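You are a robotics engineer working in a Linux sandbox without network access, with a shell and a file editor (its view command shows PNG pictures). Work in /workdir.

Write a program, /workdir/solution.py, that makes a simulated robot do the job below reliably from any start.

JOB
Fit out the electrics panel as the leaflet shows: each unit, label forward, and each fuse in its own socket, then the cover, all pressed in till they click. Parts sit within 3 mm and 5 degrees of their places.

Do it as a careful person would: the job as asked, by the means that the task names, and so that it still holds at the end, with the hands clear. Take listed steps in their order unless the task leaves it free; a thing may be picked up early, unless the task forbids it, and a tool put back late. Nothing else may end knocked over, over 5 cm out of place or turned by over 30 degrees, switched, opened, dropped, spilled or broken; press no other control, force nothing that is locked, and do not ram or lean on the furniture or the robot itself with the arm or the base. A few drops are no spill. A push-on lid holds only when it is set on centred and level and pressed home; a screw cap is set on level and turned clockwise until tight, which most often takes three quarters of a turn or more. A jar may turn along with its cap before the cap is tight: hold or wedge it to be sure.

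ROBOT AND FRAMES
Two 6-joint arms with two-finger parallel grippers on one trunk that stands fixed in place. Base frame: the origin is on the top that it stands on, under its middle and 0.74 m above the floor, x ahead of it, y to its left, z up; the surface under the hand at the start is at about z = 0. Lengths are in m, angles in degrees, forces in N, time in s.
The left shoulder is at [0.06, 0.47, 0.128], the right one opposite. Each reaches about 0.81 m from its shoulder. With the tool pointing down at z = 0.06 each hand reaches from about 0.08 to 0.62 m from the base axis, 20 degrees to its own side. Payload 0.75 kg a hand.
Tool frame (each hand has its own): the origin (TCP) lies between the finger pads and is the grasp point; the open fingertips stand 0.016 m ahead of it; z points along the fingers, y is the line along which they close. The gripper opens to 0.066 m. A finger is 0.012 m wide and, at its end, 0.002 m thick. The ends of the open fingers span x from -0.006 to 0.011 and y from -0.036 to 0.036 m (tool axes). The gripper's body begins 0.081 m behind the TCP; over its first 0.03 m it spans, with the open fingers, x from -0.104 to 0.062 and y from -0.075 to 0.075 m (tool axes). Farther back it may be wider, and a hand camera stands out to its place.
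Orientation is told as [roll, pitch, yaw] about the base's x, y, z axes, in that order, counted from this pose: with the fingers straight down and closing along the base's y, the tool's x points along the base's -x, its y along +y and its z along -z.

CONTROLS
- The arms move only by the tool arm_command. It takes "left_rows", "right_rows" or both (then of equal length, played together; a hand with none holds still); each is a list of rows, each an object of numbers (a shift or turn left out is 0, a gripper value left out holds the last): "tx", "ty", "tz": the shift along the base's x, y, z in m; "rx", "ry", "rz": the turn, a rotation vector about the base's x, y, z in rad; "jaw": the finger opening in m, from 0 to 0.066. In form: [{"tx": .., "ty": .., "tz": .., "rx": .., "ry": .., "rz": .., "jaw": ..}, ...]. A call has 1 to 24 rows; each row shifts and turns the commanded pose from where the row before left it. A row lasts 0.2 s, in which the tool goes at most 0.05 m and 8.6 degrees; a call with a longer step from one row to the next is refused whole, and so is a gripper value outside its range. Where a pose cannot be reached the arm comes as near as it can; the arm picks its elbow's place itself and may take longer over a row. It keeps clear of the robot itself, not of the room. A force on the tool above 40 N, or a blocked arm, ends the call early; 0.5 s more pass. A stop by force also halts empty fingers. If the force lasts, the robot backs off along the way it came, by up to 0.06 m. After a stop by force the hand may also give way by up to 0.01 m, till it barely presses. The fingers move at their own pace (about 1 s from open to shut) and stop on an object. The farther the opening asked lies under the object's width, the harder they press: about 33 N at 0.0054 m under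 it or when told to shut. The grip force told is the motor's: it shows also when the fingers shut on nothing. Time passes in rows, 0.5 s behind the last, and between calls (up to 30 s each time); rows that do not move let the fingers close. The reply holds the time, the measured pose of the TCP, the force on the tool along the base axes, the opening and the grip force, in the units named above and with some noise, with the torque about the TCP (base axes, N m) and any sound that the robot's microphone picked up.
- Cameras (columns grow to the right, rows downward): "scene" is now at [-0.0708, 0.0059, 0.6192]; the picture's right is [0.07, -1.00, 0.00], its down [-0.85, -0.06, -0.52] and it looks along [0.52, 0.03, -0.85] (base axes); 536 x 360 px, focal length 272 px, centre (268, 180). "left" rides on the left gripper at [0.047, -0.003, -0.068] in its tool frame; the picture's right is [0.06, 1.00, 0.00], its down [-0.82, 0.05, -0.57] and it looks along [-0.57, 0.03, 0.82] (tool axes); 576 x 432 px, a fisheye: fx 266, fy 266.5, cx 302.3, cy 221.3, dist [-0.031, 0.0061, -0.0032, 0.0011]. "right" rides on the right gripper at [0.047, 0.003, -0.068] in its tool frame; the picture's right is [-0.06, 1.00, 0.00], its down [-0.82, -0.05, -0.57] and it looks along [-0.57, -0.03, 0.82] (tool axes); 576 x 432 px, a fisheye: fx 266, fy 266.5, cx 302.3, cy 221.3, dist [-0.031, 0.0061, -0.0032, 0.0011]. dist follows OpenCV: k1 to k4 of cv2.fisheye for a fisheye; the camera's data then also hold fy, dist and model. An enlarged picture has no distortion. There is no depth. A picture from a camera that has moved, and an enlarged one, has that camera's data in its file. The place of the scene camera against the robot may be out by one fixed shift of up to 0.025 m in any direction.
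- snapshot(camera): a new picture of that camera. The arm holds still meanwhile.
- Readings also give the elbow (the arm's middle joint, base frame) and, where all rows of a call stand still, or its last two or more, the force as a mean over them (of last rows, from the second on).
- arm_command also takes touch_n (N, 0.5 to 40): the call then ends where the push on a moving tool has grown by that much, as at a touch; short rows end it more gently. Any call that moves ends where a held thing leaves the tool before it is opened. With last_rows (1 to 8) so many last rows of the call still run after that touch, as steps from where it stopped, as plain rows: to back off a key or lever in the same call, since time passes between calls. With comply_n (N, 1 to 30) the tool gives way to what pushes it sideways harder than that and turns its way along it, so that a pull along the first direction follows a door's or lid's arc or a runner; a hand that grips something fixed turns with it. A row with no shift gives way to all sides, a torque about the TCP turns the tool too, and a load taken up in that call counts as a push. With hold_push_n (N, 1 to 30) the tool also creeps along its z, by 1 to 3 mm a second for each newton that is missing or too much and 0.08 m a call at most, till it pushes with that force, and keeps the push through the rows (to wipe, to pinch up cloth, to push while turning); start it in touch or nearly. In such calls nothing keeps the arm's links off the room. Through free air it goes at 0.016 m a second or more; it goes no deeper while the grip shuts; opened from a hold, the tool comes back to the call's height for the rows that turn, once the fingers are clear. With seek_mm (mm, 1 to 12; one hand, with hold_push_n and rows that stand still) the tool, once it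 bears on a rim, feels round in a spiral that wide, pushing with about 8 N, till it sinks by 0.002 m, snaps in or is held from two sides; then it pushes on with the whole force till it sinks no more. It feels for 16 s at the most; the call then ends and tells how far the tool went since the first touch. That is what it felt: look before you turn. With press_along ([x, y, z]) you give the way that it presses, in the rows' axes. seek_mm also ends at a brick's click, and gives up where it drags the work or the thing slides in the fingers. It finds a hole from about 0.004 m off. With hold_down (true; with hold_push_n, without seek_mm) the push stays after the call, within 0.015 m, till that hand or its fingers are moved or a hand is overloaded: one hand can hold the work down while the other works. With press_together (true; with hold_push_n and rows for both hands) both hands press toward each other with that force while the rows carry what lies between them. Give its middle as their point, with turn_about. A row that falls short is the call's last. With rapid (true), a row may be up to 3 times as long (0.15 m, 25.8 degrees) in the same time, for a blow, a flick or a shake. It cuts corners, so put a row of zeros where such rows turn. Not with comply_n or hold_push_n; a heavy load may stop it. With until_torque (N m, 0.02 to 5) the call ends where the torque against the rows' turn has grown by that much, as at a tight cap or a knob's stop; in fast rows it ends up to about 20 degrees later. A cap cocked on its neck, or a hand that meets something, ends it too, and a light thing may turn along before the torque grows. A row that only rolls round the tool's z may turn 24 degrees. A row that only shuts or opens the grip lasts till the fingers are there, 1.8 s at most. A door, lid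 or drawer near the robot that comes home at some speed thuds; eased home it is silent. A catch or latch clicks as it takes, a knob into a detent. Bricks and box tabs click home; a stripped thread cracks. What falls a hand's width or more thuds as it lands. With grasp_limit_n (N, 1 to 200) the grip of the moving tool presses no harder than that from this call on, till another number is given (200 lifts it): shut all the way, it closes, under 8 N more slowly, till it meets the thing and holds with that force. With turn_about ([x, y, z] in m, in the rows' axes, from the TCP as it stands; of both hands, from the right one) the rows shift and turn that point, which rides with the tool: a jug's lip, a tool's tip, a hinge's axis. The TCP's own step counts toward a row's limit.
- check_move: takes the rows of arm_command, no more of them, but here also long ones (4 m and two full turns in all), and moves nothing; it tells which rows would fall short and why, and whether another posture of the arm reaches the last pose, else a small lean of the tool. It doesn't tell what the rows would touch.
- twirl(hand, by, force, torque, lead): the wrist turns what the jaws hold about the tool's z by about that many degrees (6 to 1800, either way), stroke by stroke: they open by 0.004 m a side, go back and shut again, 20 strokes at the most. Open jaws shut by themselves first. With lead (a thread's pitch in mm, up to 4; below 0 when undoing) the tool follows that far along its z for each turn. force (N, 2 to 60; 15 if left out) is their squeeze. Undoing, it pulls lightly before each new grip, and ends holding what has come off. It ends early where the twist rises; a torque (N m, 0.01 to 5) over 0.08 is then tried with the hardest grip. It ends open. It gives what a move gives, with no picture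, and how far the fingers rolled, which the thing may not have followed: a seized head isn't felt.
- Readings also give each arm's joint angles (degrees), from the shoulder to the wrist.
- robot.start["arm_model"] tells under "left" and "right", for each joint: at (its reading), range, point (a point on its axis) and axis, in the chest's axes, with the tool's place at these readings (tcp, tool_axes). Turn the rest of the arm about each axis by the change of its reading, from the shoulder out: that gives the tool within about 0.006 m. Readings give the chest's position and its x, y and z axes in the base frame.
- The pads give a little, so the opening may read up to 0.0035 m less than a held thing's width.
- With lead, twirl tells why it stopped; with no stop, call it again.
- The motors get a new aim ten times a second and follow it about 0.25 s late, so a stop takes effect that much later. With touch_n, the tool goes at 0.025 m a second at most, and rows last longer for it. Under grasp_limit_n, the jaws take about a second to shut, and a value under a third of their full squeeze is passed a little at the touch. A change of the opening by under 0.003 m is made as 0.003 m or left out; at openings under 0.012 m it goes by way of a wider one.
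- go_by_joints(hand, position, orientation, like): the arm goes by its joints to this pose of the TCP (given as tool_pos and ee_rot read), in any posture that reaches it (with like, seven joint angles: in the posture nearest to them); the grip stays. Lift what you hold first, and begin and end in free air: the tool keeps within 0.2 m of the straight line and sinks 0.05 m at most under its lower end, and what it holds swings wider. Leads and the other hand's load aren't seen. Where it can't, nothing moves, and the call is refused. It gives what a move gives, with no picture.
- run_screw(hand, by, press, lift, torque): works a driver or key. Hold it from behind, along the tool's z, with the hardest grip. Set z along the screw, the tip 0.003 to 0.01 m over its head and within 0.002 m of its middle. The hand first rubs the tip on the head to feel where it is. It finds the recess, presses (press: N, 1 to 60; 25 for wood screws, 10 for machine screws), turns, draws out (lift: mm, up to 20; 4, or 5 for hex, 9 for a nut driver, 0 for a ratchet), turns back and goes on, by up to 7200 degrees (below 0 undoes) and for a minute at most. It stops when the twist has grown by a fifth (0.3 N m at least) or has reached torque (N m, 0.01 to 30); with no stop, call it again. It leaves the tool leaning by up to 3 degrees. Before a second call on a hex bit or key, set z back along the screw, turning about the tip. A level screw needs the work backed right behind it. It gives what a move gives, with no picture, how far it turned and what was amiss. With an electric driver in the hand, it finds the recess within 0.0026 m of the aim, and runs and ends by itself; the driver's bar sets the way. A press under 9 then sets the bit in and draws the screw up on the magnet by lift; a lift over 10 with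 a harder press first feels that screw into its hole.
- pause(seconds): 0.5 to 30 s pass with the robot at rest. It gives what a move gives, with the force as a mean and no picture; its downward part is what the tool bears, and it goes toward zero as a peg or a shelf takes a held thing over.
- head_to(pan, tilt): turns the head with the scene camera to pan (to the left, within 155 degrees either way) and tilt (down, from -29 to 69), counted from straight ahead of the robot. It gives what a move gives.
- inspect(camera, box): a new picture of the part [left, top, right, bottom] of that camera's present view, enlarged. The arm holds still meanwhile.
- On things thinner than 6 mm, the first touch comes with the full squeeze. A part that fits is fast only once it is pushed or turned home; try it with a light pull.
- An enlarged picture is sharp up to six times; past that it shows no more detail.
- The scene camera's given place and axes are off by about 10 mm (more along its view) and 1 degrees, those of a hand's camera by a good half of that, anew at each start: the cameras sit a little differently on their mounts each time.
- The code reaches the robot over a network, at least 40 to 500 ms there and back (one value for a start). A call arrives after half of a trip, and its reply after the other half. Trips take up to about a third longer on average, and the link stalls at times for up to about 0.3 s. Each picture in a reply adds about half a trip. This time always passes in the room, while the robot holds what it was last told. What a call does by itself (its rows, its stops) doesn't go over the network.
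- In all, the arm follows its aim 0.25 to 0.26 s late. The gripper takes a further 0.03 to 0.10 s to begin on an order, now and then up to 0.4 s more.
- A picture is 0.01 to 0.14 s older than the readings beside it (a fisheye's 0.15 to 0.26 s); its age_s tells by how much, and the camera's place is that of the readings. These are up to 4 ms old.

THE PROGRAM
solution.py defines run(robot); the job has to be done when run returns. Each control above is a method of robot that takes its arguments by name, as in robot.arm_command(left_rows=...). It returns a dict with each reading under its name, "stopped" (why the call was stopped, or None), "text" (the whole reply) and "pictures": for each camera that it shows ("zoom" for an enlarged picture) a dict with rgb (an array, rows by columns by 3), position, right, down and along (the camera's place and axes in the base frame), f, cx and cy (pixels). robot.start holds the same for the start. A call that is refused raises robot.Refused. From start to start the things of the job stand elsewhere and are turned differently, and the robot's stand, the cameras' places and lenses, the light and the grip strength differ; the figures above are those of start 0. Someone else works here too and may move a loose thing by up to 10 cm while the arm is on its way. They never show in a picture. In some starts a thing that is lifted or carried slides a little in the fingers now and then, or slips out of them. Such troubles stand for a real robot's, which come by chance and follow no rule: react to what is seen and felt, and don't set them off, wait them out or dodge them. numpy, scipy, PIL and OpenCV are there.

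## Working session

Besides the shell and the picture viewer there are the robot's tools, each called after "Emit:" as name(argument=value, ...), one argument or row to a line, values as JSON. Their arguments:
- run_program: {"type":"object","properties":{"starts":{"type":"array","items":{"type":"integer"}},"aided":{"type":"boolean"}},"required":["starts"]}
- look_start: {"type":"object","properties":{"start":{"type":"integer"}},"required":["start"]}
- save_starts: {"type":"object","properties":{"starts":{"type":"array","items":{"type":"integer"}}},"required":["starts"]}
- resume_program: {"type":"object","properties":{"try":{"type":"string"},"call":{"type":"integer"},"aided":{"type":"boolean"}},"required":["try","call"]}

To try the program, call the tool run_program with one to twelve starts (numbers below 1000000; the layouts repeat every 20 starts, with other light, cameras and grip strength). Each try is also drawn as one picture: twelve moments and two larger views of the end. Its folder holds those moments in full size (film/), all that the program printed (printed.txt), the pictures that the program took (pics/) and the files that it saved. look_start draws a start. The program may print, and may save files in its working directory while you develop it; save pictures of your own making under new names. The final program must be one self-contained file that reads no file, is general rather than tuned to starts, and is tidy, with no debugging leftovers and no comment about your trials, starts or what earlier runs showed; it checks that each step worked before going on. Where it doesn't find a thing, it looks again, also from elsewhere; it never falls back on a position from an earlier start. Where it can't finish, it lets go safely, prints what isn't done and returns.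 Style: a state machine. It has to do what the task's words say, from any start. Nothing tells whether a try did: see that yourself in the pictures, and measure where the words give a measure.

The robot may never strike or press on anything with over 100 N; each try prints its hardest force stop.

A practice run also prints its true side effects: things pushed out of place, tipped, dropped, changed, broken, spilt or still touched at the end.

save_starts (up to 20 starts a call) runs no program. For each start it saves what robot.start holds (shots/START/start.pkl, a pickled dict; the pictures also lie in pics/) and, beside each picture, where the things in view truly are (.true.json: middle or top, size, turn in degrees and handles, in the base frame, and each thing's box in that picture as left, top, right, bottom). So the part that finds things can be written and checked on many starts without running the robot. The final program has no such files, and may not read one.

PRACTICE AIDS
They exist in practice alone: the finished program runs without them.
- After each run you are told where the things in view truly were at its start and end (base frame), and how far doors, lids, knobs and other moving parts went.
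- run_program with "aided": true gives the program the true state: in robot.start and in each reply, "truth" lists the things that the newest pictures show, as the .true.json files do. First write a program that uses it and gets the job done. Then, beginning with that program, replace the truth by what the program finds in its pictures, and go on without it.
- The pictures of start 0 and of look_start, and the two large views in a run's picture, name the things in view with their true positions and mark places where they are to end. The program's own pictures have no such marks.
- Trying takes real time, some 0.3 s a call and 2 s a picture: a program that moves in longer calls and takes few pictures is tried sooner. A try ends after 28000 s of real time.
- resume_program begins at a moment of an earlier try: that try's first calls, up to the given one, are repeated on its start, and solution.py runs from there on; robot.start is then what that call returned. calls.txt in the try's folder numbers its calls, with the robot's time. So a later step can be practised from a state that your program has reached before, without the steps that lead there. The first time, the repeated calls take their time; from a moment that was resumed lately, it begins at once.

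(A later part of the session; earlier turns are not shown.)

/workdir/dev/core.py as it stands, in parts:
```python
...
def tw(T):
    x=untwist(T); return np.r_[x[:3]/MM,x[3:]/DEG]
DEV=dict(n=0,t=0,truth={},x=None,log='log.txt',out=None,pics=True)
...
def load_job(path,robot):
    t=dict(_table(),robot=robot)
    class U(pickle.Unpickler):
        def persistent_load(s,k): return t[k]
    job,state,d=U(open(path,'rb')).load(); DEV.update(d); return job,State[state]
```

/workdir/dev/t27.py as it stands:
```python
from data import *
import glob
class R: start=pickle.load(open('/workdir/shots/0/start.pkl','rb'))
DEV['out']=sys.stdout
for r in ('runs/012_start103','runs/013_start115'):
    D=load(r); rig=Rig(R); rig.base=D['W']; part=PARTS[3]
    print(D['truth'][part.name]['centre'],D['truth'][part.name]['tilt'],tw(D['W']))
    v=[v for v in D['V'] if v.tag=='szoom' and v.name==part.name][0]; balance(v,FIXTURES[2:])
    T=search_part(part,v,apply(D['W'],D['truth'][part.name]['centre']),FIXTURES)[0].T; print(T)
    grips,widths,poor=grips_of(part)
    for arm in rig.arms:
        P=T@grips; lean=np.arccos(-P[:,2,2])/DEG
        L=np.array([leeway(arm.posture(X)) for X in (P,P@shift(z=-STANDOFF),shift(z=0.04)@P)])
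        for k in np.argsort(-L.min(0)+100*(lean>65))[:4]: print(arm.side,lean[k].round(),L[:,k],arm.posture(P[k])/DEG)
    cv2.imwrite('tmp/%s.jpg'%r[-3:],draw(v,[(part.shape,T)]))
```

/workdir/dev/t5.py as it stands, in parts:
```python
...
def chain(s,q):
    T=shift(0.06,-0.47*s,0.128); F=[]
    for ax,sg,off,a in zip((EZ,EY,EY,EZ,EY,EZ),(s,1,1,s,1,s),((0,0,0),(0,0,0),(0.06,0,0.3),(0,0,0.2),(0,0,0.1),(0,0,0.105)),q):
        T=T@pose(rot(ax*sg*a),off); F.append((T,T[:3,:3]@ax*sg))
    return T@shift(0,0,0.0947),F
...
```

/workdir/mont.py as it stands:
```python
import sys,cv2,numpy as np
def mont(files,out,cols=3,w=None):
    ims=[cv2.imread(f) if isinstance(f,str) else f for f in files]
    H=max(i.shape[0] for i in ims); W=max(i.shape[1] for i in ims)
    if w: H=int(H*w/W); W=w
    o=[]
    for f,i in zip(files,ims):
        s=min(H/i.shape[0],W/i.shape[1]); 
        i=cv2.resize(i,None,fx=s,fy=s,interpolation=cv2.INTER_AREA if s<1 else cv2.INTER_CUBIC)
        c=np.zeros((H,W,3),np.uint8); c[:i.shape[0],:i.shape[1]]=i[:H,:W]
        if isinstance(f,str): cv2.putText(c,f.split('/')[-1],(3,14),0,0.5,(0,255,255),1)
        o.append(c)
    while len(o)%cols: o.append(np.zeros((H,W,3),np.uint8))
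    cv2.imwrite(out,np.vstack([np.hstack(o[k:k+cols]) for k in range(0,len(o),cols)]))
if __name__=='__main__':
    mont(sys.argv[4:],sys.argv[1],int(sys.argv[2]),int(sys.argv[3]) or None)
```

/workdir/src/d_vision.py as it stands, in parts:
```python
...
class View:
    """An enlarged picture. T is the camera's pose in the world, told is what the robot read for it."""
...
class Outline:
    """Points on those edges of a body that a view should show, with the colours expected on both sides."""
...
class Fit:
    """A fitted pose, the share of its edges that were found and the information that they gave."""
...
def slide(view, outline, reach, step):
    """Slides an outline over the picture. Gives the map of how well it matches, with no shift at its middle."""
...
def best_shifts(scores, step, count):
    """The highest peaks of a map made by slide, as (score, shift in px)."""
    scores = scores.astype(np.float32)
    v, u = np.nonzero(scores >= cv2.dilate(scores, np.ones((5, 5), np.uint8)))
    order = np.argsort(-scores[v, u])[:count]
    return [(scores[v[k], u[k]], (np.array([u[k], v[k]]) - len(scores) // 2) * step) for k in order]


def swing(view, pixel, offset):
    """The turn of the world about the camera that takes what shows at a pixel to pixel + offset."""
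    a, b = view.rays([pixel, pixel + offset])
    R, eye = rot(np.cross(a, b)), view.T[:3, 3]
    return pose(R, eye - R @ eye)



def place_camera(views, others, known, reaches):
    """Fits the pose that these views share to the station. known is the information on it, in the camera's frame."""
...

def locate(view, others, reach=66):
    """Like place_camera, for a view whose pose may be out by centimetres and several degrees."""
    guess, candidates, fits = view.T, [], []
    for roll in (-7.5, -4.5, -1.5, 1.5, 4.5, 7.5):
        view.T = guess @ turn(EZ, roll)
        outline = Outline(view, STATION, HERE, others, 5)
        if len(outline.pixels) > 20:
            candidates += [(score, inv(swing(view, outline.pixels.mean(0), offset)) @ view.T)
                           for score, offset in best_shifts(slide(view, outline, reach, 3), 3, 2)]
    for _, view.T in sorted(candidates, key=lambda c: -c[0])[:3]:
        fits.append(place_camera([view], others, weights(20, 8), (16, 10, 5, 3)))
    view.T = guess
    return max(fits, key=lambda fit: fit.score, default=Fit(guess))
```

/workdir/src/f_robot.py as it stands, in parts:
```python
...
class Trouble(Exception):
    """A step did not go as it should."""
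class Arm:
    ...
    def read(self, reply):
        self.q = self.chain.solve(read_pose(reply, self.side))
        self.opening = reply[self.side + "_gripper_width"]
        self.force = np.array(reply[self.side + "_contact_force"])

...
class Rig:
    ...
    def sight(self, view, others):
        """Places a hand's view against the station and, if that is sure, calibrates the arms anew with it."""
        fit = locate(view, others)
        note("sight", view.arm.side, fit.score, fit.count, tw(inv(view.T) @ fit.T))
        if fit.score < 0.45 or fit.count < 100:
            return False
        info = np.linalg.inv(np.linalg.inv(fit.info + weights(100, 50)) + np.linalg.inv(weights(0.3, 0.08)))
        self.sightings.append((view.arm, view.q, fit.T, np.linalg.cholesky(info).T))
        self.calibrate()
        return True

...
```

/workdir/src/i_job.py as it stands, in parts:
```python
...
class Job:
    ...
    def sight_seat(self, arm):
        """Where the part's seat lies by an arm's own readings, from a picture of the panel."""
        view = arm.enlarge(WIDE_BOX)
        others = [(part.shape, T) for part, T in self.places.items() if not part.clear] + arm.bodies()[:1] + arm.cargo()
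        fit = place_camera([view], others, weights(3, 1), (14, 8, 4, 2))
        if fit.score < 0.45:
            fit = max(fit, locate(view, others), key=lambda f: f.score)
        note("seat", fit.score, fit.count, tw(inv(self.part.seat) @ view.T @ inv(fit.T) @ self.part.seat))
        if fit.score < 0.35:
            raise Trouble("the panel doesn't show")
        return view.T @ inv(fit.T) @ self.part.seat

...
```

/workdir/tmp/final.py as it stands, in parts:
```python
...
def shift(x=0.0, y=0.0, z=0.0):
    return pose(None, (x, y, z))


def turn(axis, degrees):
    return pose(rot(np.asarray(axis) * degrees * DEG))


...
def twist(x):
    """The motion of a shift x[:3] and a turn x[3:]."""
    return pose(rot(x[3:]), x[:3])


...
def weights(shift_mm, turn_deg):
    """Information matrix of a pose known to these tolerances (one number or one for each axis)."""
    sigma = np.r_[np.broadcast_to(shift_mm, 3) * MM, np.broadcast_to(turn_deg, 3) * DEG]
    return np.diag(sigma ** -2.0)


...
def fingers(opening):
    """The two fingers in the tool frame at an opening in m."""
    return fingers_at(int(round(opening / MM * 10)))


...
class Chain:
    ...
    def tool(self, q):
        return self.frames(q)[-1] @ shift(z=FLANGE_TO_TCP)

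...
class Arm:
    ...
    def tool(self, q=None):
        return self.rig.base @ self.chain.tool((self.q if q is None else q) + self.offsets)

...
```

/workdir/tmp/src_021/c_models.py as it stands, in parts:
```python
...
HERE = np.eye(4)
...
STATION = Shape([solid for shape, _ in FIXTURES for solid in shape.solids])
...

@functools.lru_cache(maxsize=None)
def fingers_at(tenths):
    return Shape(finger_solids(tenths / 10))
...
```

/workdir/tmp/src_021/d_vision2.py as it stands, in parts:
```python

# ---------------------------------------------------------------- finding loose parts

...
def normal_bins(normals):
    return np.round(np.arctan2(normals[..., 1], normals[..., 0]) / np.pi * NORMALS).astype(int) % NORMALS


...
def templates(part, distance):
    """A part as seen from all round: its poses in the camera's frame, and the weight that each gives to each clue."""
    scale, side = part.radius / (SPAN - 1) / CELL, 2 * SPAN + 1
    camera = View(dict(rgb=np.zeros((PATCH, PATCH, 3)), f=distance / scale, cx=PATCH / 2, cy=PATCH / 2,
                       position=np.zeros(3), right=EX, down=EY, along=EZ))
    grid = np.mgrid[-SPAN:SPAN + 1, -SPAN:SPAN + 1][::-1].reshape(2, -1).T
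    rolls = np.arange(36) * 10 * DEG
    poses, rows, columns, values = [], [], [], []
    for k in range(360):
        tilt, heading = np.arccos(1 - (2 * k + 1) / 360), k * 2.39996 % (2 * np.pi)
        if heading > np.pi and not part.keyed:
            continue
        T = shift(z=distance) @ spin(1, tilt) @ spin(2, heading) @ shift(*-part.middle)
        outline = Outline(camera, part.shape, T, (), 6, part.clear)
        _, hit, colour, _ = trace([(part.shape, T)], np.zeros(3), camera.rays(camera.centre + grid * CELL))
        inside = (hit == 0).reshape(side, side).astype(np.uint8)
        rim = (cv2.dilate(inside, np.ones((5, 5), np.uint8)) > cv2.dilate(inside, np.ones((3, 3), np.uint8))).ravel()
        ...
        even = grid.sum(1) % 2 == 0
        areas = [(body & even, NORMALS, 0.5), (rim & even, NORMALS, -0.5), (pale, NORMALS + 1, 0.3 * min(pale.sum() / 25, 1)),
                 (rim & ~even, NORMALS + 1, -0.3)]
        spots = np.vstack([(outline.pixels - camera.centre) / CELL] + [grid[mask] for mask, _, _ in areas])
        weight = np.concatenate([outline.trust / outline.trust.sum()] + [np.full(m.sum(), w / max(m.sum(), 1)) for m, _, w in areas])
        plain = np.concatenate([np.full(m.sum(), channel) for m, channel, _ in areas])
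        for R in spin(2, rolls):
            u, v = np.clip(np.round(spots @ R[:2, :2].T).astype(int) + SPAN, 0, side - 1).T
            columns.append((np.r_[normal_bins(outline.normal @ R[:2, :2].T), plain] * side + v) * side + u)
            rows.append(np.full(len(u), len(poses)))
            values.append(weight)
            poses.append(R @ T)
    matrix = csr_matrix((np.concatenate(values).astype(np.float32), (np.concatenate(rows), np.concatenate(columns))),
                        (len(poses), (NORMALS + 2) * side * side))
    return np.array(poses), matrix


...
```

```bash
cd /workdir; cat src/g_paths.py src/h_holds.py; cat dev/core.py dev/build.py dev/rep.sh; head -30 runs/025_start3/log.txt
```

```text
# ---------------------------------------------------------------- moving through the room

def room_for(bodies, obstacles, enough):
    """The gap between some bodies and the obstacles, but no more than enough."""
    for body in bodies:
        enough = clearance(body, obstacles, enough)
        if enough < 0:
            break
    return enough


def find_route(arm, goal, obstacles, margin):
    """Postures that lead an arm to a goal with a margin to the obstacles, or None."""
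    def room_at(q, enough):
        return room_for(arm.bodies(q) + arm.cargo(q), obstacles, enough)

    ends = [(arm.tool(q), room_at(q, margin)) for q in (arm.q, goal)]
    nodes = [arm.q, goal]

    @functools.cache
    def passable(i, j):
        probe = arm.tool(np.linspace(nodes[i], nodes[j], 7))
        count = int(6 * np.max([np.array(gap(a, b)) / (0.018, 7) for a, b in zip(probe, probe[1:])])) + 1
        for k in sorted(range(1, count + 1), key=lambda k: k * 0.618 % 1):
            q = nodes[i] + (nodes[j] - nodes[i]) * k / count
            needed = min([margin] + [room - 0.001 + 0.1 * gap(arm.tool(q), T)[0] for T, room in ends])
            if room_at(q, max(needed, 0)) < needed:
                return False
        return True

    def length(way):
        return sum(np.linalg.norm((nodes[a] - nodes[b]) * (3, 3, 2, 1, 1, 0.5)) for a, b in zip(way, way[1:]))

    if passable(0, 1):
        return [goal]
    random = np.random.default_rng(0)
    home = apply(arm.rig.base, (0.2, -0.25 * arm.chain.sign, 0.24))
    spots = [shift(z=dz) @ T for T, _ in ends for dz in (0.04, 0.1)]
    spots += [shift(*0.06 * unit(home - T[:3, 3])) @ T @ shift(z=-dz) for T, _ in ends for dz in (0, 0.05)]
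    spots += [pose(arm.tool(arm.q + (goal - arm.q) * part)[:3, :3], home + random.normal(0, 0.06, 3))
              for part in np.linspace(0, 1, 11)]
    for T in spots:
        q = np.clip(arm.posture(T), JOINT_LOW, JOINT_HIGH)
        if room_at(q, margin) >= margin:
            nodes.append(q)
    ways = [(0, *via, 1) for count in (1, 2, 3) for via in itertools.permutations(range(2, len(nodes)), count)]
    for way in sorted(ways, key=lambda way: length(way) + 0.3 * len(way)):
        if all(passable(a, b) for a, b in zip(way, way[1:])):
            return [nodes[k] for k in way[1:] for _ in range(2)][:-1]
    return None


# ---------------------------------------------------------------- choosing how to hold a part

CONTACT = np.array([3.5, 0, 12]) * MM
STANDOFF, HOVER = 0.055, 0.03
Hold = collections.namedtuple("Hold", "arm grip width")


def wide_enough(width):
    """The opening with which the fingers go round a part."""
    return min(width + 0.014, OPEN)


def just_free(width):
    """The opening with which the fingers leave a fitted part."""
    return max(width + 0.007, 0.013)


def gripping(opening, width):
    """Whether an opening is that of fingers shut on a part of this width."""
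    return max(width - 0.005, 0.0008) < opening < width + 0.003


@functools.cache
def grips_of(part):
    """All grips on a part: the tool's poses in its frame, the widths between the fingers and how poor each is."""
    half = np.r_[part.half_size, np.ptp(part.heights) / 2]
    centre, folds = EZ * part.heights.mean(), len(part.twins)
    slack = np.where(half > 0.003, half - np.minimum(0.0065, 0.75 * half), 0.0028) * (1, not part.round, 1)
    steps = [np.linspace(-s, s, 2 * int(np.ceil(s / 0.011)) + 1) for s in slack]
    axes = [k for k in range(3 if part.clear else 2 if folds == 2 else 1) if half[k] < 0.03]
    grips = []
    for twin, k, sign, a in itertools.product(part.twins[:folds // 2], axes, (1, -1), np.arange(24) * 15 * DEG):
        i, j = (k + 1) % 3, (k + 2) % 3
        across, u, v = np.eye(3)[[k, i, j]]
        along = np.cos(a) * u + np.sin(a) * v
        R = np.c_[np.cross(sign * across, along), sign * across, along]
        for du, dv in itertools.product(steps[i], steps[j]):
            G = twin @ pose(R, centre + du * u + dv * v - R @ CONTACT)
            depth = CONTACT[2] - apply(inv(G), part.shape.corners)[:, 2].min()
            ahead = (du * u + dv * v) @ along
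            poor = (du ** 2 + dv ** 2) / 0.02 ** 2 + max(ahead, 0) / 0.02 + 1.5 * (k == 2 or min(half[i], half[j]) < 0.003)
            if depth < 0.06:
                grips.append((G, 2 * half[k], poor))
    if part.keyed:
        # As a last resort, a unit that lies can be taken between its top and the end of its plug.
        for sign, a in itertools.product((1, -1), np.arange(24) * 15 * DEG):
            along = np.array([np.cos(a), np.sin(a), 0])
            R = np.c_[np.cross(sign * EZ, along), sign * EZ, along]
            grips.append((pose(R, EZ * part.heights[1] / 2 - R @ CONTACT), part.heights[1], 5.0))
    return [np.array(column) for column in zip(*grips)]


def hand_balls(grips, widths):
    """Balls that stand in for the hand at each of these grips: their centres and radii."""
    finger = [(2, side * 0.7 * r, z, r, side) for side in (1, -1) for z, r in ((13, 5), (4, 7), (-9, 11), (-28, 17), (-56, 25))]
    palm = [(0, 45, -97, 35, 0), (0, -45, -97, 35, 0), (0, 0, -125, 48, 0), (43, 0, -76, 30, 0), (-86, 0, -117, 40, 0)]
    balls = np.array(finger + palm)
    centres = balls[:, :3] * MM + (widths[:, None] / 2 + 0.003)[..., None] * balls[:, 4:] * EY
    return centres @ grips[:, :3, :3].transpose(0, 2, 1) + grips[:, None, :3, 3], balls[:, 3] * MM


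def handover_costs(grips, widths, sides, givers, takers):
    """For each giver and taker among the holds, how awkward it is to have both hands on the part."""
    (a, radii), (b, _) = (hand_balls(grips[some], widths[some]) for some in (givers, takers))
    room = np.full((len(givers), len(takers)), np.inf)
    for i, j in itertools.product(range(len(radii)), repeat=2):
        room = np.minimum(room, cdist(a[:, i], b[:, j]) - radii[i] - radii[j])
    apart = np.arccos(np.clip(grips[givers, :3, 2] @ grips[takers, :3, 2].T, -1, 1)) / DEG
    costs = 2 + (np.maximum(0.007 - room, 0) / 0.005) ** 2 + ((apart - 100) / 50) ** 2
    return np.where((room > -0.002) & (sides[givers, None] != sides[takers]), costs, np.inf)


def reach_costs(arm, poses, comfort):
    """How near an arm comes to the ends of its range on the way through these tool poses."""
    least = np.min([leeway(arm.posture(T)) for T in poses], 0)
    return np.where(least > 1, (1.5 * np.maximum(1 - least / comfort, 0)) ** 2, np.inf)


def lean_costs(T, usual, most):
    lean = np.arccos(np.clip(-T[:, 2, 2], -1, 1)) / DEG
    return np.where(lean < most, (lean / usual) ** 2, np.inf)


def crowding(arm, T, opening, obstacles):
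    """The cost of how near a hand comes to the obstacles at a pose and on its way there."""
    room = 0.006
    for back in (0, 0.025):
        hand, *rest = arm.bodies(arm.posture(T @ shift(z=-back)), opening)
        room = clearance(hand, obstacles, room)
        if room < 0.001:
            return np.inf
    room = room_for(rest + arm.bodies(arm.posture(T), opening)[1:], obstacles, room + 0.008) - 0.008
    return ((0.006 - room) / 0.0035) ** 2 if room > 0.001 else np.inf


@functools.cache
def air():
    """Poses of all turns at some places in the free air in front of the panel."""
    places = itertools.product((-0.15, -0.11), (-0.07, 0, 0.07), (0.13, 0.18, 0.24))
    return np.array([pose(R, place) for place in places for R in Rotation.random(1500, 0).as_matrix()])


def pose_in_air(part, holds, obstacles, costs=0.0):
    """A pose of a part in free air that suits all these holds at once, or None."""
    poses = air() @ shift(*-part.middle)
    costs = costs + poses[:, 2, 3] / 0.15
    for arm, grip, _ in holds:
        T = poses @ grip
        costs = costs + reach_costs(arm, [T, T @ shift(z=-STANDOFF)][:len(holds)], 25) + np.abs(arm.posture(T) - arm.q).mean(1)
        costs[T[:, 2, 3] - 0.13 * T[:, 2, 2] < 0.1] = np.inf
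    for k in np.argsort(costs)[:min(50, np.isfinite(costs).sum())]:
        arms = [arm.bodies(arm.posture(poses[k] @ grip), wide_enough(width)) for arm, grip, width in holds]
        if all(room_for(bodies, obstacles, 0.025) >= 0.025 for bodies in arms) and (
                len(arms) == 1 or all(room_for(a[1:], b, 0.008) >= 0.008 for a, b in (arms, arms[::-1]))):
            return poses[k]
    return None


def plan_holds(rig, part, place, present, obstacles, failed):
    """The best series of holds that takes a part to its seat, from a place or from a present hold, with its cost."""
    grips, widths, poor = (np.concatenate([column, column]) for column in grips_of(part))
    sides = np.repeat([0, 1], len(grips) // 2)
    for arm, grip, _ in failed:
        same = (sides == rig.arms.index(arm)) & ((grips[:, :3, :3] * grip[:3, :3]).sum((1, 2)) > 2.7)
        poor = poor + 1.5 * same
    if present:
        grips, widths, poor = np.r_[grips, [present.grip]], np.r_[widths, present.width], np.r_[poor, 0]
        sides = np.r_[sides, rig.arms.index(present.arm)]
    first, last = np.full((2, len(grips)), np.inf)
    for side, arm in enumerate(rig.arms):
        mine = sides == side
        T = part.seat @ grips[mine]
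        last[mine] = lean_costs(T, 25, 50) + reach_costs(arm, [T, shift(z=part.travel + HOVER) @ T], 15)
        if not present:
            T = place @ grips[mine]
            first[mine] = lean_costs(T, 40, 65) + reach_costs(arm, [T, T @ shift(z=-STANDOFF), shift(z=0.04) @ T], 10)
    if present:
        first[-1] = 0
    starts, ends = (np.argsort(cost + poor)[:min(600, np.isfinite(cost).sum())] for cost in (first, last))
    middles = np.argsort(poor, kind="stable")[:600]
    if not len(starts) or not len(ends):
        return np.inf, []
    one, to_middle, from_middle = (handover_costs(grips, widths, sides, *pair)
                                   for pair in ((starts, ends), (starts, middles), (middles, ends)))
    tried = set()

    def hold(n):
        return Hold(rig.arms[sides[n]], grips[n], widths[n])

    def similar(nodes, n):
        return (sides[nodes] == sides[n]) & ((grips[nodes, :3, :3] * grips[n, :3, :3]).sum((1, 2)) > 2.99)

    def fresh(*check):
        return check not in tried and not tried.add(check)

    for _ in range(1500):
        begin, end = (first + poor)[starts], (last + poor)[ends]
        direct, single = first + last + poor, begin[:, None] + one + end
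        i, j = np.unravel_index(single.argmin(), single.shape)
        options = [(direct.min(), [direct.argmin()], []), (single[i, j], [starts[i], ends[j]], [(one, starts, ends)])]
        if min(direct.min(), single[i, j]) > 8:
            into, out = begin[:, None] + to_middle, from_middle + end
            double = into.min(0) + poor[middles] + out.min(1)
            m = double.argmin()
            options.append((double[m], [starts[into[:, m].argmin()], middles[m], ends[out[m].argmin()]],
                            [(to_middle, starts, middles), (from_middle, middles, ends)]))
        cost, nodes, links = min(options, key=lambda option: option[0])
        a, z = nodes[0], nodes[-1]
        if not np.isfinite(cost):
            break
        if not present and fresh("pick", a):
            first[a] += crowding(hold(a).arm, place @ grips[a], wide_enough(widths[a]), obstacles) - 0.3
        elif fresh("fit", z):
            last[z] += min(crowding(hold(z).arm, shift(z=short * part.travel) @ part.seat @ grips[z], just_free(widths[z]), obstacles)
                           + 4 * short for short in (0, 0.45)) - 0.3
        else:
            for (costs, givers, takers), m, n in zip(links, nodes, nodes[1:]):
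                if fresh("meet", m, n) and pose_in_air(part, [hold(m), hold(n)], obstacles) is None:
                    costs[np.ix_(similar(givers, m), similar(takers, n))] = np.inf
                    break
            else:
                note("plan", part.name, cost, len(tried), first[a], last[z], poor[nodes], [(hold(n).arm.side, grips[n][:3, 2], grips[n][:3, 1], apply(grips[n], CONTACT) / MM) for n in nodes])
                return cost, [hold(n) for n in nodes]
    return np.inf, []
import glob as _g, pickle, sys, os, time
for _f in sorted(_g.glob('/workdir/src/*.py')):
    exec(compile(open(_f).read(),_f,'exec'))
np.set_printoptions(precision=2,suppress=True,linewidth=250)
sys.path.insert(0,'/workdir')
from mont import mont
def draw(view,bodies,others=(),scale=1.0,spacing=3,crop=None,see=False,gain=1.0):
    im=np.clip(view.rgb[:,:,::-1]*gain,0,255).astype(np.uint8)
    im=cv2.resize(im,None,fx=scale,fy=scale,interpolation=cv2.INTER_CUBIC)
    for k,(s,T) in enumerate(bodies):
        o=Outline(view,s,T,[b for j,b in enumerate(bodies) if j!=k]+list(others),spacing,see and k==0)
        for p in o.pixels:
            cv2.circle(im,tuple(int(x) for x in np.round(((p+0.5)*scale-0.5)*16)),10,[(0,255,0),(255,0,255),(0,255,255),(255,255,0),(0,0,255)][k%5],-1,cv2.LINE_AA,4)
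    if crop is not None:
        c=view.project(crop[0])*scale; h=crop[1]
        im=cv2.getRectSubPix(im,(2*h,2*h),(float(round(c[0]))+.5,float(round(c[1]))+.5))
    return im
def tw(T):
    x=untwist(T); return np.r_[x[:3]/MM,x[3:]/DEG]
DEV=dict(n=0,t=0,truth={},x=None,log='log.txt',out=None,pics=True)
def _fmt(x):
    if isinstance(x,(float,np.floating)): return '%.2f'%x
    if isinstance(x,np.ndarray): return '['+' '.join('%.2f'%v if abs(v)<10 else '%.0f'%v for v in x.ravel())+']'
    if isinstance(x,(list,tuple)): return '('+' '.join(_fmt(v) for v in x)+')'
    return str(x)
def note(*a):
    print('%3d'%DEV['n'],*[_fmt(x) for x in a],file=DEV['out'] or open(DEV['log'],'a'))
def note_reply(name,args,reply):
    DEV['n']+=1; DEV['t']=reply.get('time_s',DEV['t'])
    for t in reply.get('truth',()) or ():
        DEV['truth'][t['name']]=dict(t,n=DEV['n'])
        if t['name']=='electrics panel' and DEV['x'] is None: DEV['x']=min((0.2445,0.2945,0.3445),key=lambda x:abs(x-t['centre'][0]))
    odd=[l[:150] for l in reply.get('text','').split('\n') if l.startswith(('heard','stopped')) or ' short' in l or 'itself' in l]
    if odd: note('   TEXT',' | '.join(odd))
def note_truth(part,T,tag=''):
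    t=DEV['truth'].get(part.name)
    if t and DEV['x'] and t['n']>=DEV['n']-1:
        c=np.array(t['centre'])-(DEV['x'],0,0)
        note('   truth',tag,part.name,'est-true',(apply(T,part.middle)-c)/MM,'tilt %.1f/%d'%(angle(T[:3,2],EZ),t['tilt']),'yaw %.1f/%d'%(np.degrees(np.arctan2(T[1,0],T[0,0])),t['yaw']),'true-seat',(c-apply(part.seat,part.middle))/MM)
def note_view(tag,view,bodies,others=(),see=False):
    if not DEV['pics']: return
    os.makedirs('dbg',exist_ok=True)
    im=draw(view,bodies,others,see=see,gain=1.25,spacing=7); cv2.putText(im,'%d %s'%(DEV['n'],tag),(3,18),0,.7,(0,255,255),2)
    cv2.imwrite('dbg/%03d_%s.jpg'%(DEV['n'],tag.replace(' ','_')),im)
    pickle.dump(dict(rgb=view.rgb.astype(np.uint8),f=view.f,centre=view.centre,T=view.T,cast=view.cast,poses=[T for _,T in bodies],arm=(view.arm.tool(),view.arm.opening,view.arm.mount) if view.arm else None,truth=DEV['truth'],x=DEV['x']),open('dbg/%03d_%s.pkl'%(DEV['n'],tag.replace(' ','_')),'wb'))
def note_scene(rig,p):
    if not DEV['pics']: return
    v=rig.scene_view([p]); note_view('scene',v,[])

def _table():
    t={'part%d'%k:p for k,p in enumerate(PARTS)}
    t.update({'shape%d'%k:s for k,s in enumerate([b[0] for b in FIXTURES]+[LEAFLET]+TRUNK)}); return t
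def note_state(job,state):
    note('=====',state.name,job.part and job.part.name,DEV['t'],'real %d'%(time.time()-DEV.setdefault('t0',time.time())))
    if DEV['out']: return
    os.makedirs('ckpt',exist_ok=True)
    ids={id(v):k for k,v in _table().items()}; ids[id(job.rig.robot)]='robot'
    job.rig.scene and job.rig.scene.maps.clear()
    class P(pickle.Pickler):
        def persistent_id(s,o): return ids.get(id(o))
    sc=job.rig.scene
    if sc: sc.rgb=sc.smooth=None
    lens=[a.lens for a in job.rig.arms]
    for a in job.rig.arms: a.lens=dict(a.lens,rgb=np.zeros(a.lens['rgb'].shape[:2]+(0,)))
    with open('ckpt/%03d.pkl'%DEV['n'],'wb') as f: P(f).dump((job,state.name,{k:DEV[k] for k in ('n','x','truth')}))
def load_job(path,robot):
    t=dict(_table(),robot=robot)
    class U(pickle.Unpickler):
        def persistent_load(s,k): return t[k]
    job,state,d=U(open(path,'rb')).load(); DEV.update(d); return job,State[state]
"""Concatenates src/*.py into the final program, without the lines that only log."""
import ast,glob,re,sys
text=''.join(open(f).read() for f in sorted(glob.glob('/workdir/src/*.py')))
tree=ast.parse(text); drop=set()
for n in ast.walk(tree):
    if isinstance(n,ast.Expr) and isinstance(n.value,ast.Call) and getattr(n.value.func,'id','').startswith('note'):
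        drop|=set(range(n.lineno,n.end_lineno+1))
out='\n'.join(l for k,l in enumerate(text.split('\n'),1) if k not in drop)
out=re.sub(r'\n{4,}','\n\n\n',out)
ast.parse(out); assert not re.search(r'\bnote',out)
names={n.id for n in ast.walk(ast.parse(out)) if isinstance(n,ast.Name) and isinstance(n.ctx,ast.Load)}|{n.attr for n in ast.walk(ast.parse(out)) if isinstance(n,ast.Attribute) and isinstance(n.ctx,ast.Load)}
for n in ast.walk(ast.parse(out)):
    if isinstance(n,(ast.FunctionDef,ast.ClassDef)) and n.name not in names and not n.name.startswith('__'): print('unused def',n.name,end='; ')
    if isinstance(n,ast.Name) and isinstance(n.ctx,ast.Store) and n.id not in names and n.id!='_': print('unused name',n.id,end='; ')
    if isinstance(n,ast.Attribute) and isinstance(n.ctx,ast.Store) and n.attr not in names: print('unused attr',n.attr,end='; ')
    if isinstance(n,ast.alias) and (n.asname or n.name) not in names: print('unused import',n.name,end='; ')
open(sys.argv[1],'w').write(out); print(len(out.split('\n')),'lines')
#!/bin/bash
# short report of runs: troubles, odd texts, presses, searches
for d in runs/$1_start*; do
  echo "## $d: $(tail -1 $d/printed.txt | cut -c1-150) | $(grep '=====' $d/log.txt | tail -1 | cut -c1-70)"
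  grep -E "TROUBLE|Traceback|Error|===== (PRESS|SEARCH|PUT_DOWN)|heard: (pop|thud)|touched|in\? False" $d/log.txt | cut -c1-${2:-140} | head -${3:-14}
done
  0 ===== SET_UP None 0 real 0
  5 station 0.82 [297 -12 0.00 0.00 0.00 0.40]
  5 leaflet [177 -1.64 0.20 -0.03 0.42 0.75]
 10 fingers left 1.60 [2.48 -3.54 -7.34 0.27 -0.79 -0.77]
 11 sight left 0.44 1023.35 [-18 -7.99 -2.29 -3.99 -1.19 -0.94]
 13 sight left 0.37 1064.70 [-7.75 3.59 6.97 -1.34 1.74 3.53]
 15 sight left 0.28 1128.55 [-0.79 -12 -8.69 3.39 -3.79 -0.22]
 17 sight left 0.25 1016.05 [-8.07 -1.45 4.90 -0.87 0.57 1.00]
 19 sight left 0.67 874.20 [-0.21 18 9.54 0.93 2.77 3.13]
 20 TROUBLE the left camera doesn't find the panel
 20 ===== RECOVER None 45.50 real 45
 20 ===== SET_UP None 45.50 real 45
 25 station 0.82 [296 -12 0.00 0.00 0.00 0.40]
 25 leaflet [177 -1.62 0.30 -0.03 0.46 0.72]
 30 fingers left 1.58 [2.48 -3.54 -7.30 0.30 -0.82 -0.76]
 31 sight left 0.40 1058.45 [-14 -14 -7.48 -0.01 -0.90 -0.98]
 33 sight left 0.37 1045.40 [-16 0.51 4.70 -0.21 -0.38 0.02]
 35 sight left 0.32 1135.95 [3.14 -14 -6.71 3.14 0.90 0.39]
 37 sight left 0.74 984.50 [-19 -13 7.93 0.32 0.18 0.38]
 39 sight left 0.69 827.20 [0.23 -0.14 -0.16 -0.04 0.01 -0.18]
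 40 TROUBLE the left camera doesn't find the panel
 40 ===== RECOVER None 86.50 real 86
 40 ===== SET_UP None 86.50 real 87
 45 station 0.82 [297 -12 0.00 0.00 0.00 0.40]
 45 leaflet [177 -1.32 0.34 -0.03 0.49 0.59]
 50 fingers left 1.56 [2.47 -3.55 -7.29 0.33 -0.82 -0.76]
 51 sight left 0.62 1022.95 [-15 -13 -9.26 -0.19 -0.08 0.31]
 53 sight left 0.68 1046.10 [0.06 -0.02 0.35 -0.19 -0.24 -0.07]
 55 sight left 0.75 1144.65 [-0.61 -0.55 0.33 -0.05 0.14 0.01]
 57 sight left 0.72 1056.50 [0.14 -0.56 -0.25 -0.03 -0.03 0.13]
```

```bash
cd /workdir; ls runs/025_start3/pics | head -40; head -30 runs/025_start3/calls.txt | cut -c1-150; cat runs/025_start3/pics/$(ls runs/025_start3/pics | grep json | grep -v true | sed -n 8p); grep -h " sight " runs/02[0125]*/log.txt | awk '{print $4}' | sort -n | head -30 | tr '\n' ' '; cat dev/t18.py
```

```text
000_left.json
000_left.png
000_right.json
000_right.png
000_scene.json
000_scene.png
005_zoom.json
005_zoom.png
006_zoom.json
006_zoom.png
010_zoom.json
010_zoom.png
012_zoom.json
012_zoom.png
013_zoom.json
013_zoom.png
016_zoom.json
016_zoom.png
019_zoom.json
019_zoom.png
022_zoom.json
022_zoom.png
024_zoom.json
024_zoom.png
030_zoom.json
030_zoom.png
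031_zoom.json
031_zoom.png
036_zoom.json
036_zoom.png
038_zoom.json
038_zoom.png
039_zoom.json
039_zoom.png
042_zoom.json
042_zoom.png
045_zoom.json
045_zoom.png
048_zoom.json
048_zoom.png
1 4.6 s arm_command
2 6.9 s arm_command
3 8.1 s head_to
4 8.3 s inspect
5 9.6 s inspect
6 14.9 s arm_command
7 16.9 s arm_command
8 17.0 s inspect
9 18.7 s arm_command
10 18.9 s inspect
11 20.0 s inspect
12 24.7 s arm_command
13 24.8 s inspect
14 31.0 s arm_command
15 31.1 s inspect
16 36.2 s arm_command
17 36.3 s inspect
18 40.9 s arm_command
19 41.0 s inspect
20 45.5 s arm_command
21 47.1 s arm_command
22 48.7 s arm_command
23 49.8 s head_to
24 49.9 s inspect
25 51.5 s inspect
26 56.6 s arm_command
27 58.2 s arm_command
28 58.3 s inspect
29 60.0 s arm_command
30 60.1 s inspect
{"position": [0.2203, 0.0152, 0.2504], "right": [-0.0649, 0.9979, -0.0045], "down": [0.8128, 0.0554, 0.5798], "along": [0.5789, 0.034, -0.8147], "f": 228.2, "cx": 288.7, "cy": 381.9, "age_s": 0.246}0.25 0.28 0.32 0.37 0.37 0.40 0.44 0.58 0.61 0.62 0.65 0.67 0.67 0.68 0.69 0.69 0.69 0.70 0.70 0.70 0.70 0.70 0.70 0.71 0.71 0.71 0.71 0.71 0.71 0.71 from core import *
def loadv(f):
    e=pickle.load(open(f,'rb'))
    v=View(dict(rgb=e['rgb'],f=e['f'],cx=e['centre'][0]+.5,cy=e['centre'][1]+.5,right=EX,down=EY,along=EZ,position=EX))
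    v.T,v.cast,v.e=e['T'],e['cast'],e
    v.hand=[(fingers(e['arm'][1]),e['arm'][0])] if e['arm'] else []
    return v
if __name__=='__main__':
  DEV['out']=sys.stdout
  part=PARTS[4]
  for n in (595,597,608,619):
    v=loadv('runs/014_start0/dbg/%d_look.pkl'%n); t=time.time()
    fits=search_part(part,v,apply(STANDS[0],part.middle),FIXTURES+v.hand,[STANDS[0]])
    print(n,time.time()-t)
    for f in fits[:4]: print('   %.2f %.2f'%(f.merit,f.score),tw(inv(STANDS[0])@nearest_twin(part,f.T,STANDS[0])))
```

```bash
cd /workdir; export OMP_NUM_THREADS=1 OPENBLAS_NUM_THREADS=1; cat > dev/t25.py <<'E'
# robustness of locate: hand views of the panel, with perturbed guesses
from core import *
import json,glob
from PIL import Image
def load(run,n):
    d=json.load(open('runs/%s/pics/%03d_zoom.json'%(run,n))); d['rgb']=np.array(Image.open('runs/%s/pics/%03d_zoom.png'%(run,n)).convert('RGB')); return View(d)
def cases(run):
    class R: pass
    ck=sorted(glob.glob('runs/%s/ckpt/*.pkl'%run)); 
    for c in ck:
        job,st=load_job(c,R())
        if job.calibrated: break
    out=[]
    files=sorted(glob.glob('runs/%s/pics/*_zoom.json'%run))[:70]
    for arm,q,T,_ in job.rig.sightings:
        told=arm.chain.tool(q)@arm.told_mount
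        k=min(files,key=lambda f:np.linalg.norm(np.array(json.load(open(f))['position'])-told[:3,3])+(json.load(open(f))['f']>600))
        same=[f for f in files if np.linalg.norm(np.array(json.load(open(f))['position'])-told[:3,3])<0.0008]
        if not same: continue
        v=load(run,int(same[-1].split('/')[-1][:3])); v.T=T
        f=place_camera([v],[(fingers(OPEN),T@inv(arm.mount))],weights(3,1),(6,3,2))
        if f.score>0.5: out.append((v,f.T,arm.mount,f.score,tw(inv(job.rig.base_prior@arm.chain.tool(q)@arm.mount_prior[0])@f.T)))
    return out
if __name__=='__main__':
    DEV['out']=open('/dev/null','w')
    allc=[]
    for run in sys.argv[1:]:
        c=cases(run); allc+=c; print(run,len(c),np.abs([x[4] for x in c]).max(0),c[0][0].size,c[0][0].f)
    for c in allc: c[0].maps={}
    pickle.dump([(c[0].rgb.astype(np.uint8),c[0].f,c[0].centre)+c[1:] for c in allc],open('tmp/sights.pkl','wb'))
E
cd /workdir; PYTHONPATH=dev python dev/t25.py 021_start0 022_start1 022_start4 025_start3 025_start11 025_start15 025_start16 025_start17 025_start6
```

```text
Traceback (most recent call last):
  File "/workdir/dev/t25.py", line 2, in <module>
    from core import *
  File "/workdir/dev/core.py", line 3, in <module>
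    exec(compile(open(_f).read(),_f,'exec'))
    ~~~~^^^^^^^^^^^^^^^^^^^^^^^^^^^^^^^^^^^^
  File "/workdir/src/a_head.py", line 13, in <module>
    import cv2
ModuleNotFoundError: No module named 'cv2'
```

```bash
cd /workdir; export OMP_NUM_THREADS=1 OPENBLAS_NUM_THREADS=1; python dev/t25.py 021_start0 022_start1 022_start4 025_start3 025_start11 025_start15 025_start16 025_start17 025_start6
```

```text
Traceback (most recent call last):
  File "/workdir/dev/t25.py", line 28, in <module>
    c=cases(run); allc+=c; print(run,len(c),np.abs([x[4] for x in c]).max(0),c[0][0].size,c[0][0].f)
  File "/workdir/dev/t25.py", line 15, in cases
    for arm,q,T,_ in job.rig.sightings:
                     ^^^
UnboundLocalError: cannot access local variable 'job' where it is not associated with a value
```

```bash
cd /workdir; export OMP_NUM_THREADS=1 OPENBLAS_NUM_THREADS=1; ls runs/021_start0 runs/022_start1; python dev/t25.py  022_start1 022_start4 025_start3 025_start11 025_start15 025_start16 025_start17 025_start6
```

```text
runs/021_start0:
calls.txt
dbg
film
film.png
log.txt
pics
printed.txt
solution.py

runs/022_start1:
calls.txt
ckpt
dbg
film
film.png
log.txt
pics
printed.txt
solution.py
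022_start1 4 [4.69 3.31 6.29 3.14 1.73 3.28] [576 576] 228.2
022_start4 7 [14.18 13.56 10.54  5.67  3.11  5.12] [576 576] 228.2
025_start3 4 [21.57 17.99 10.3   4.37  2.35  0.88] [576 576] 228.2
025_start11 3 [9.64 8.38 3.52 2.9  1.87 3.78] [576 576] 228.2
025_start15 7 [27.43 30.32 21.08  3.83  4.27  3.8 ] [576 576] 228.2
025_start16 5 [18.39  8.18 18.48  4.71  1.98  5.27] [576 576] 228.2
025_start17 5 [14.87  7.48 12.02  2.17  1.83  6.62] [576 576] 228.2
025_start6 4 [20.59 20.04 16.1   2.    2.88  1.63] [576 576] 228.2
```

```bash
cd /workdir; export OMP_NUM_THREADS=1 OPENBLAS_NUM_THREADS=1; cat > dev/t26.py <<'E'
from core import *
DEV['out']=open('/dev/null','w')
def locate2(view, others, reach=84):
    guess, candidates, fits = view.T, [], []
    for roll in (-6, -2, 2, 6):
      for move in MOVES:
        view.T = guess @ shift(*move) @ turn(EZ, roll)
        outline = Outline(view, STATION, HERE, others, 6)
        if len(outline.pixels) > 20:
            candidates += [(score, inv(swing(view, outline.pixels.mean(0), offset)) @ view.T)
                           for score, offset in best_shifts(slide(view, outline, reach, 4), 4, 2)]
    for _, view.T in sorted(candidates, key=lambda c: -c[0])[:12]:
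        fits.append(place_camera([view], others, weights(20, 8), (20, 14, 9, 5, 3)))
        if fits[-1].score>0.62: break
    view.T = guess
    return max(fits, key=lambda fit: fit.score, default=Fit(guess))
MOVES=[(0,0,0)]+[0.016*np.array(m) for m in ((1,1,1),(1,-1,-1),(-1,1,-1),(-1,-1,1),(-1,-1,-1),(-1,1,1),(1,-1,1),(1,1,-1))]
rng=np.random.default_rng(0)
res={}
for rgb,f,c,T,mount,score,_ in pickle.load(open('tmp/sights.pkl','rb')):
    v=View(dict(rgb=rgb,f=f,cx=c[0]+.5,cy=c[1]+.5,right=EX,down=EY,along=EZ,position=EX))
    for k in range(2):
        x=rng.uniform(-1,1,6)*np.array([25*MM,25*MM,20*MM,4.5*DEG,4.5*DEG,7*DEG])
        for name in sys.argv[1:]:
            v.T=T@twist(x); t=time.time()
            fit=globals()[name](v,[(fingers(OPEN),v.T@inv(mount))])
            res.setdefault(name,[]).append((gap(fit.T,T)[0]<0.002,fit.score,time.time()-t))
for n,r in res.items():
    r=np.array(r); print(n,r[:,0].mean(),'time',r[:,2].mean(),'bad scores',np.sort(r[r[:,0]==0,1])[::-1][:12],'good min',np.sort(r[r[:,0]==1,1])[:5])
E
time python dev/t26.py locate locate2
```

```text
locate 0.5384615384615384 time 0.7587012205368433 bad scores [0.56 0.54 0.53 0.5  0.45 0.44 0.4  0.39 0.38 0.35 0.35 0.33] good min [0.62 0.62 0.62 0.64 0.64]
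locate2 0.9871794871794872 time 1.5688692850944324 bad scores [0.38] good min [0.62 0.63 0.63 0.64 0.64]
real	3m2.374s
user	2m59.419s
sys	0m0.388s
```

```bash
cd /workdir; cat src/d_vision.py src/d_vision2.py src/d_vision3.py > /tmp/v.py; rm src/d_vision2.py src/d_vision3.py; mv /tmp/v.py src/d_vision.py; cat > dev/ed.py <<'E'
def edit(path,*pairs):
    p='/workdir/src/'+path; s=open(p).read()
    for a,b in zip(pairs[::2],pairs[1::2]):
        assert s.count(a)==1,(s.count(a),a); s=s.replace(a,b)
    open(p,'w').write(s)
def between(path,a,b,new):
    p='/workdir/src/'+path; s=open(p).read()
    assert s.count(a)==1,(s.count(a),a); i=s.index(a); j=s.index(b,i+1)
    open(p,'w').write(s[:i]+new+s[j:])
E
cd dev; python - <<'E'
from ed import *
between('d_vision.py','def locate(','# ---------------------------------------------------------------- finding loose parts','''def locate(view, others):
    """Like place_camera, for a view whose pose may be out by centimetres and several degrees."""
    guess, candidates, fits = view.T, [], []
    for roll, move in itertools.product((-6, -2, 2, 6), [(0, 0, 0), *itertools.product((-0.016, 0.016), repeat=3)]):
        view.T = guess @ shift(*move) @ turn(EZ, roll)
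        outline = Outline(view, STATION, HERE, others, 6)
        if len(outline.pixels) > 20:
            candidates += [(score, inv(swing(view, outline.pixels.mean(0), offset)) @ view.T)
                           for score, offset in best_shifts(slide(view, outline, 84, 4), 4, 2)]
    for _, view.T in sorted(candidates, key=lambda c: -c[0])[:12]:
        fits.append(place_camera([view], others, weights(20, 8), (20, 14, 9, 5, 3)))
        if fits[-1].score > 0.62:
            break
    view.T = guess
    return max(fits, key=lambda fit: fit.score, default=Fit(guess))


''')
edit('d_vision.py','''@functools.cache
def templates(''','''@functools.lru_cache(maxsize=3)
def templates(''','''    poses, rows, columns, values = [], [], [], []
''','''    poses, columns, values = [], [], []
''','''            columns.append((np.r_[normal_bins(outline.normal @ R[:2, :2].T), plain] * side + v) * side + u)
            rows.append(np.full(len(u), len(poses)))
''','''            columns.append(((np.r_[normal_bins(outline.normal @ R[:2, :2].T), plain] * side + v) * side + u).astype(np.int16))
''','''    matrix = csr_matrix((np.concatenate(values).astype(np.float32), (np.concatenate(rows), np.concatenate(columns))),
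''','''    matrix = csr_matrix((np.concatenate(values, dtype=np.float32), np.concatenate(columns), np.cumsum([0, *map(len, values)])),
''')
edit('f_robot.py',"if fit.score < 0.45 or fit.count < 100:","if fit.score < 0.52 or fit.count < 100:")
edit('i_job.py','''        if fit.score < 0.45:
            fit = max(fit, locate''','''        if fit.score < 0.55:
            fit = max(fit, locate''','''        if fit.score < 0.35:
            raise Trouble("the panel doesn't show")''','''        if fit.score < 0.42:
            raise Trouble("the panel doesn't show")''')
edit('c_models.py',"@functools.lru_cache(maxsize=None)\ndef fingers_at","@functools.cache\ndef fingers_at")
E
cd ..; export OMP_NUM_THREADS=1 OPENBLAS_NUM_THREADS=1; python dev/t27.py | tail -12
```

```text
starter relay 0.14 6972912 int32 2.0 (304, 352)
starter relay 0.6 6975864 int32 1.6 (303, 359)
flasher relay 0.14 5891688 int32 1.8 (292, 359)
flasher relay 0.6 5817672 int32 1.8 (283, 359)
red fuse 0.14 2378160 int32 0.6 (243, 359)
red fuse 0.6 2371356 int32 0.7 (260, 359)
blue fuse 0.14 2378160 int32 0.7 (260, 359)
blue fuse 0.6 2371356 int32 0.7 (260, 359)
yellow fuse 0.14 2378160 int32 0.7 (188, 359)
yellow fuse 0.6 2371356 int32 0.5 (206, 359)
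fuse cover 0.14 2409228 int32 0.5 (206, 359)
fuse cover 0.6 2328012 int32 0.4 (206, 359)
```

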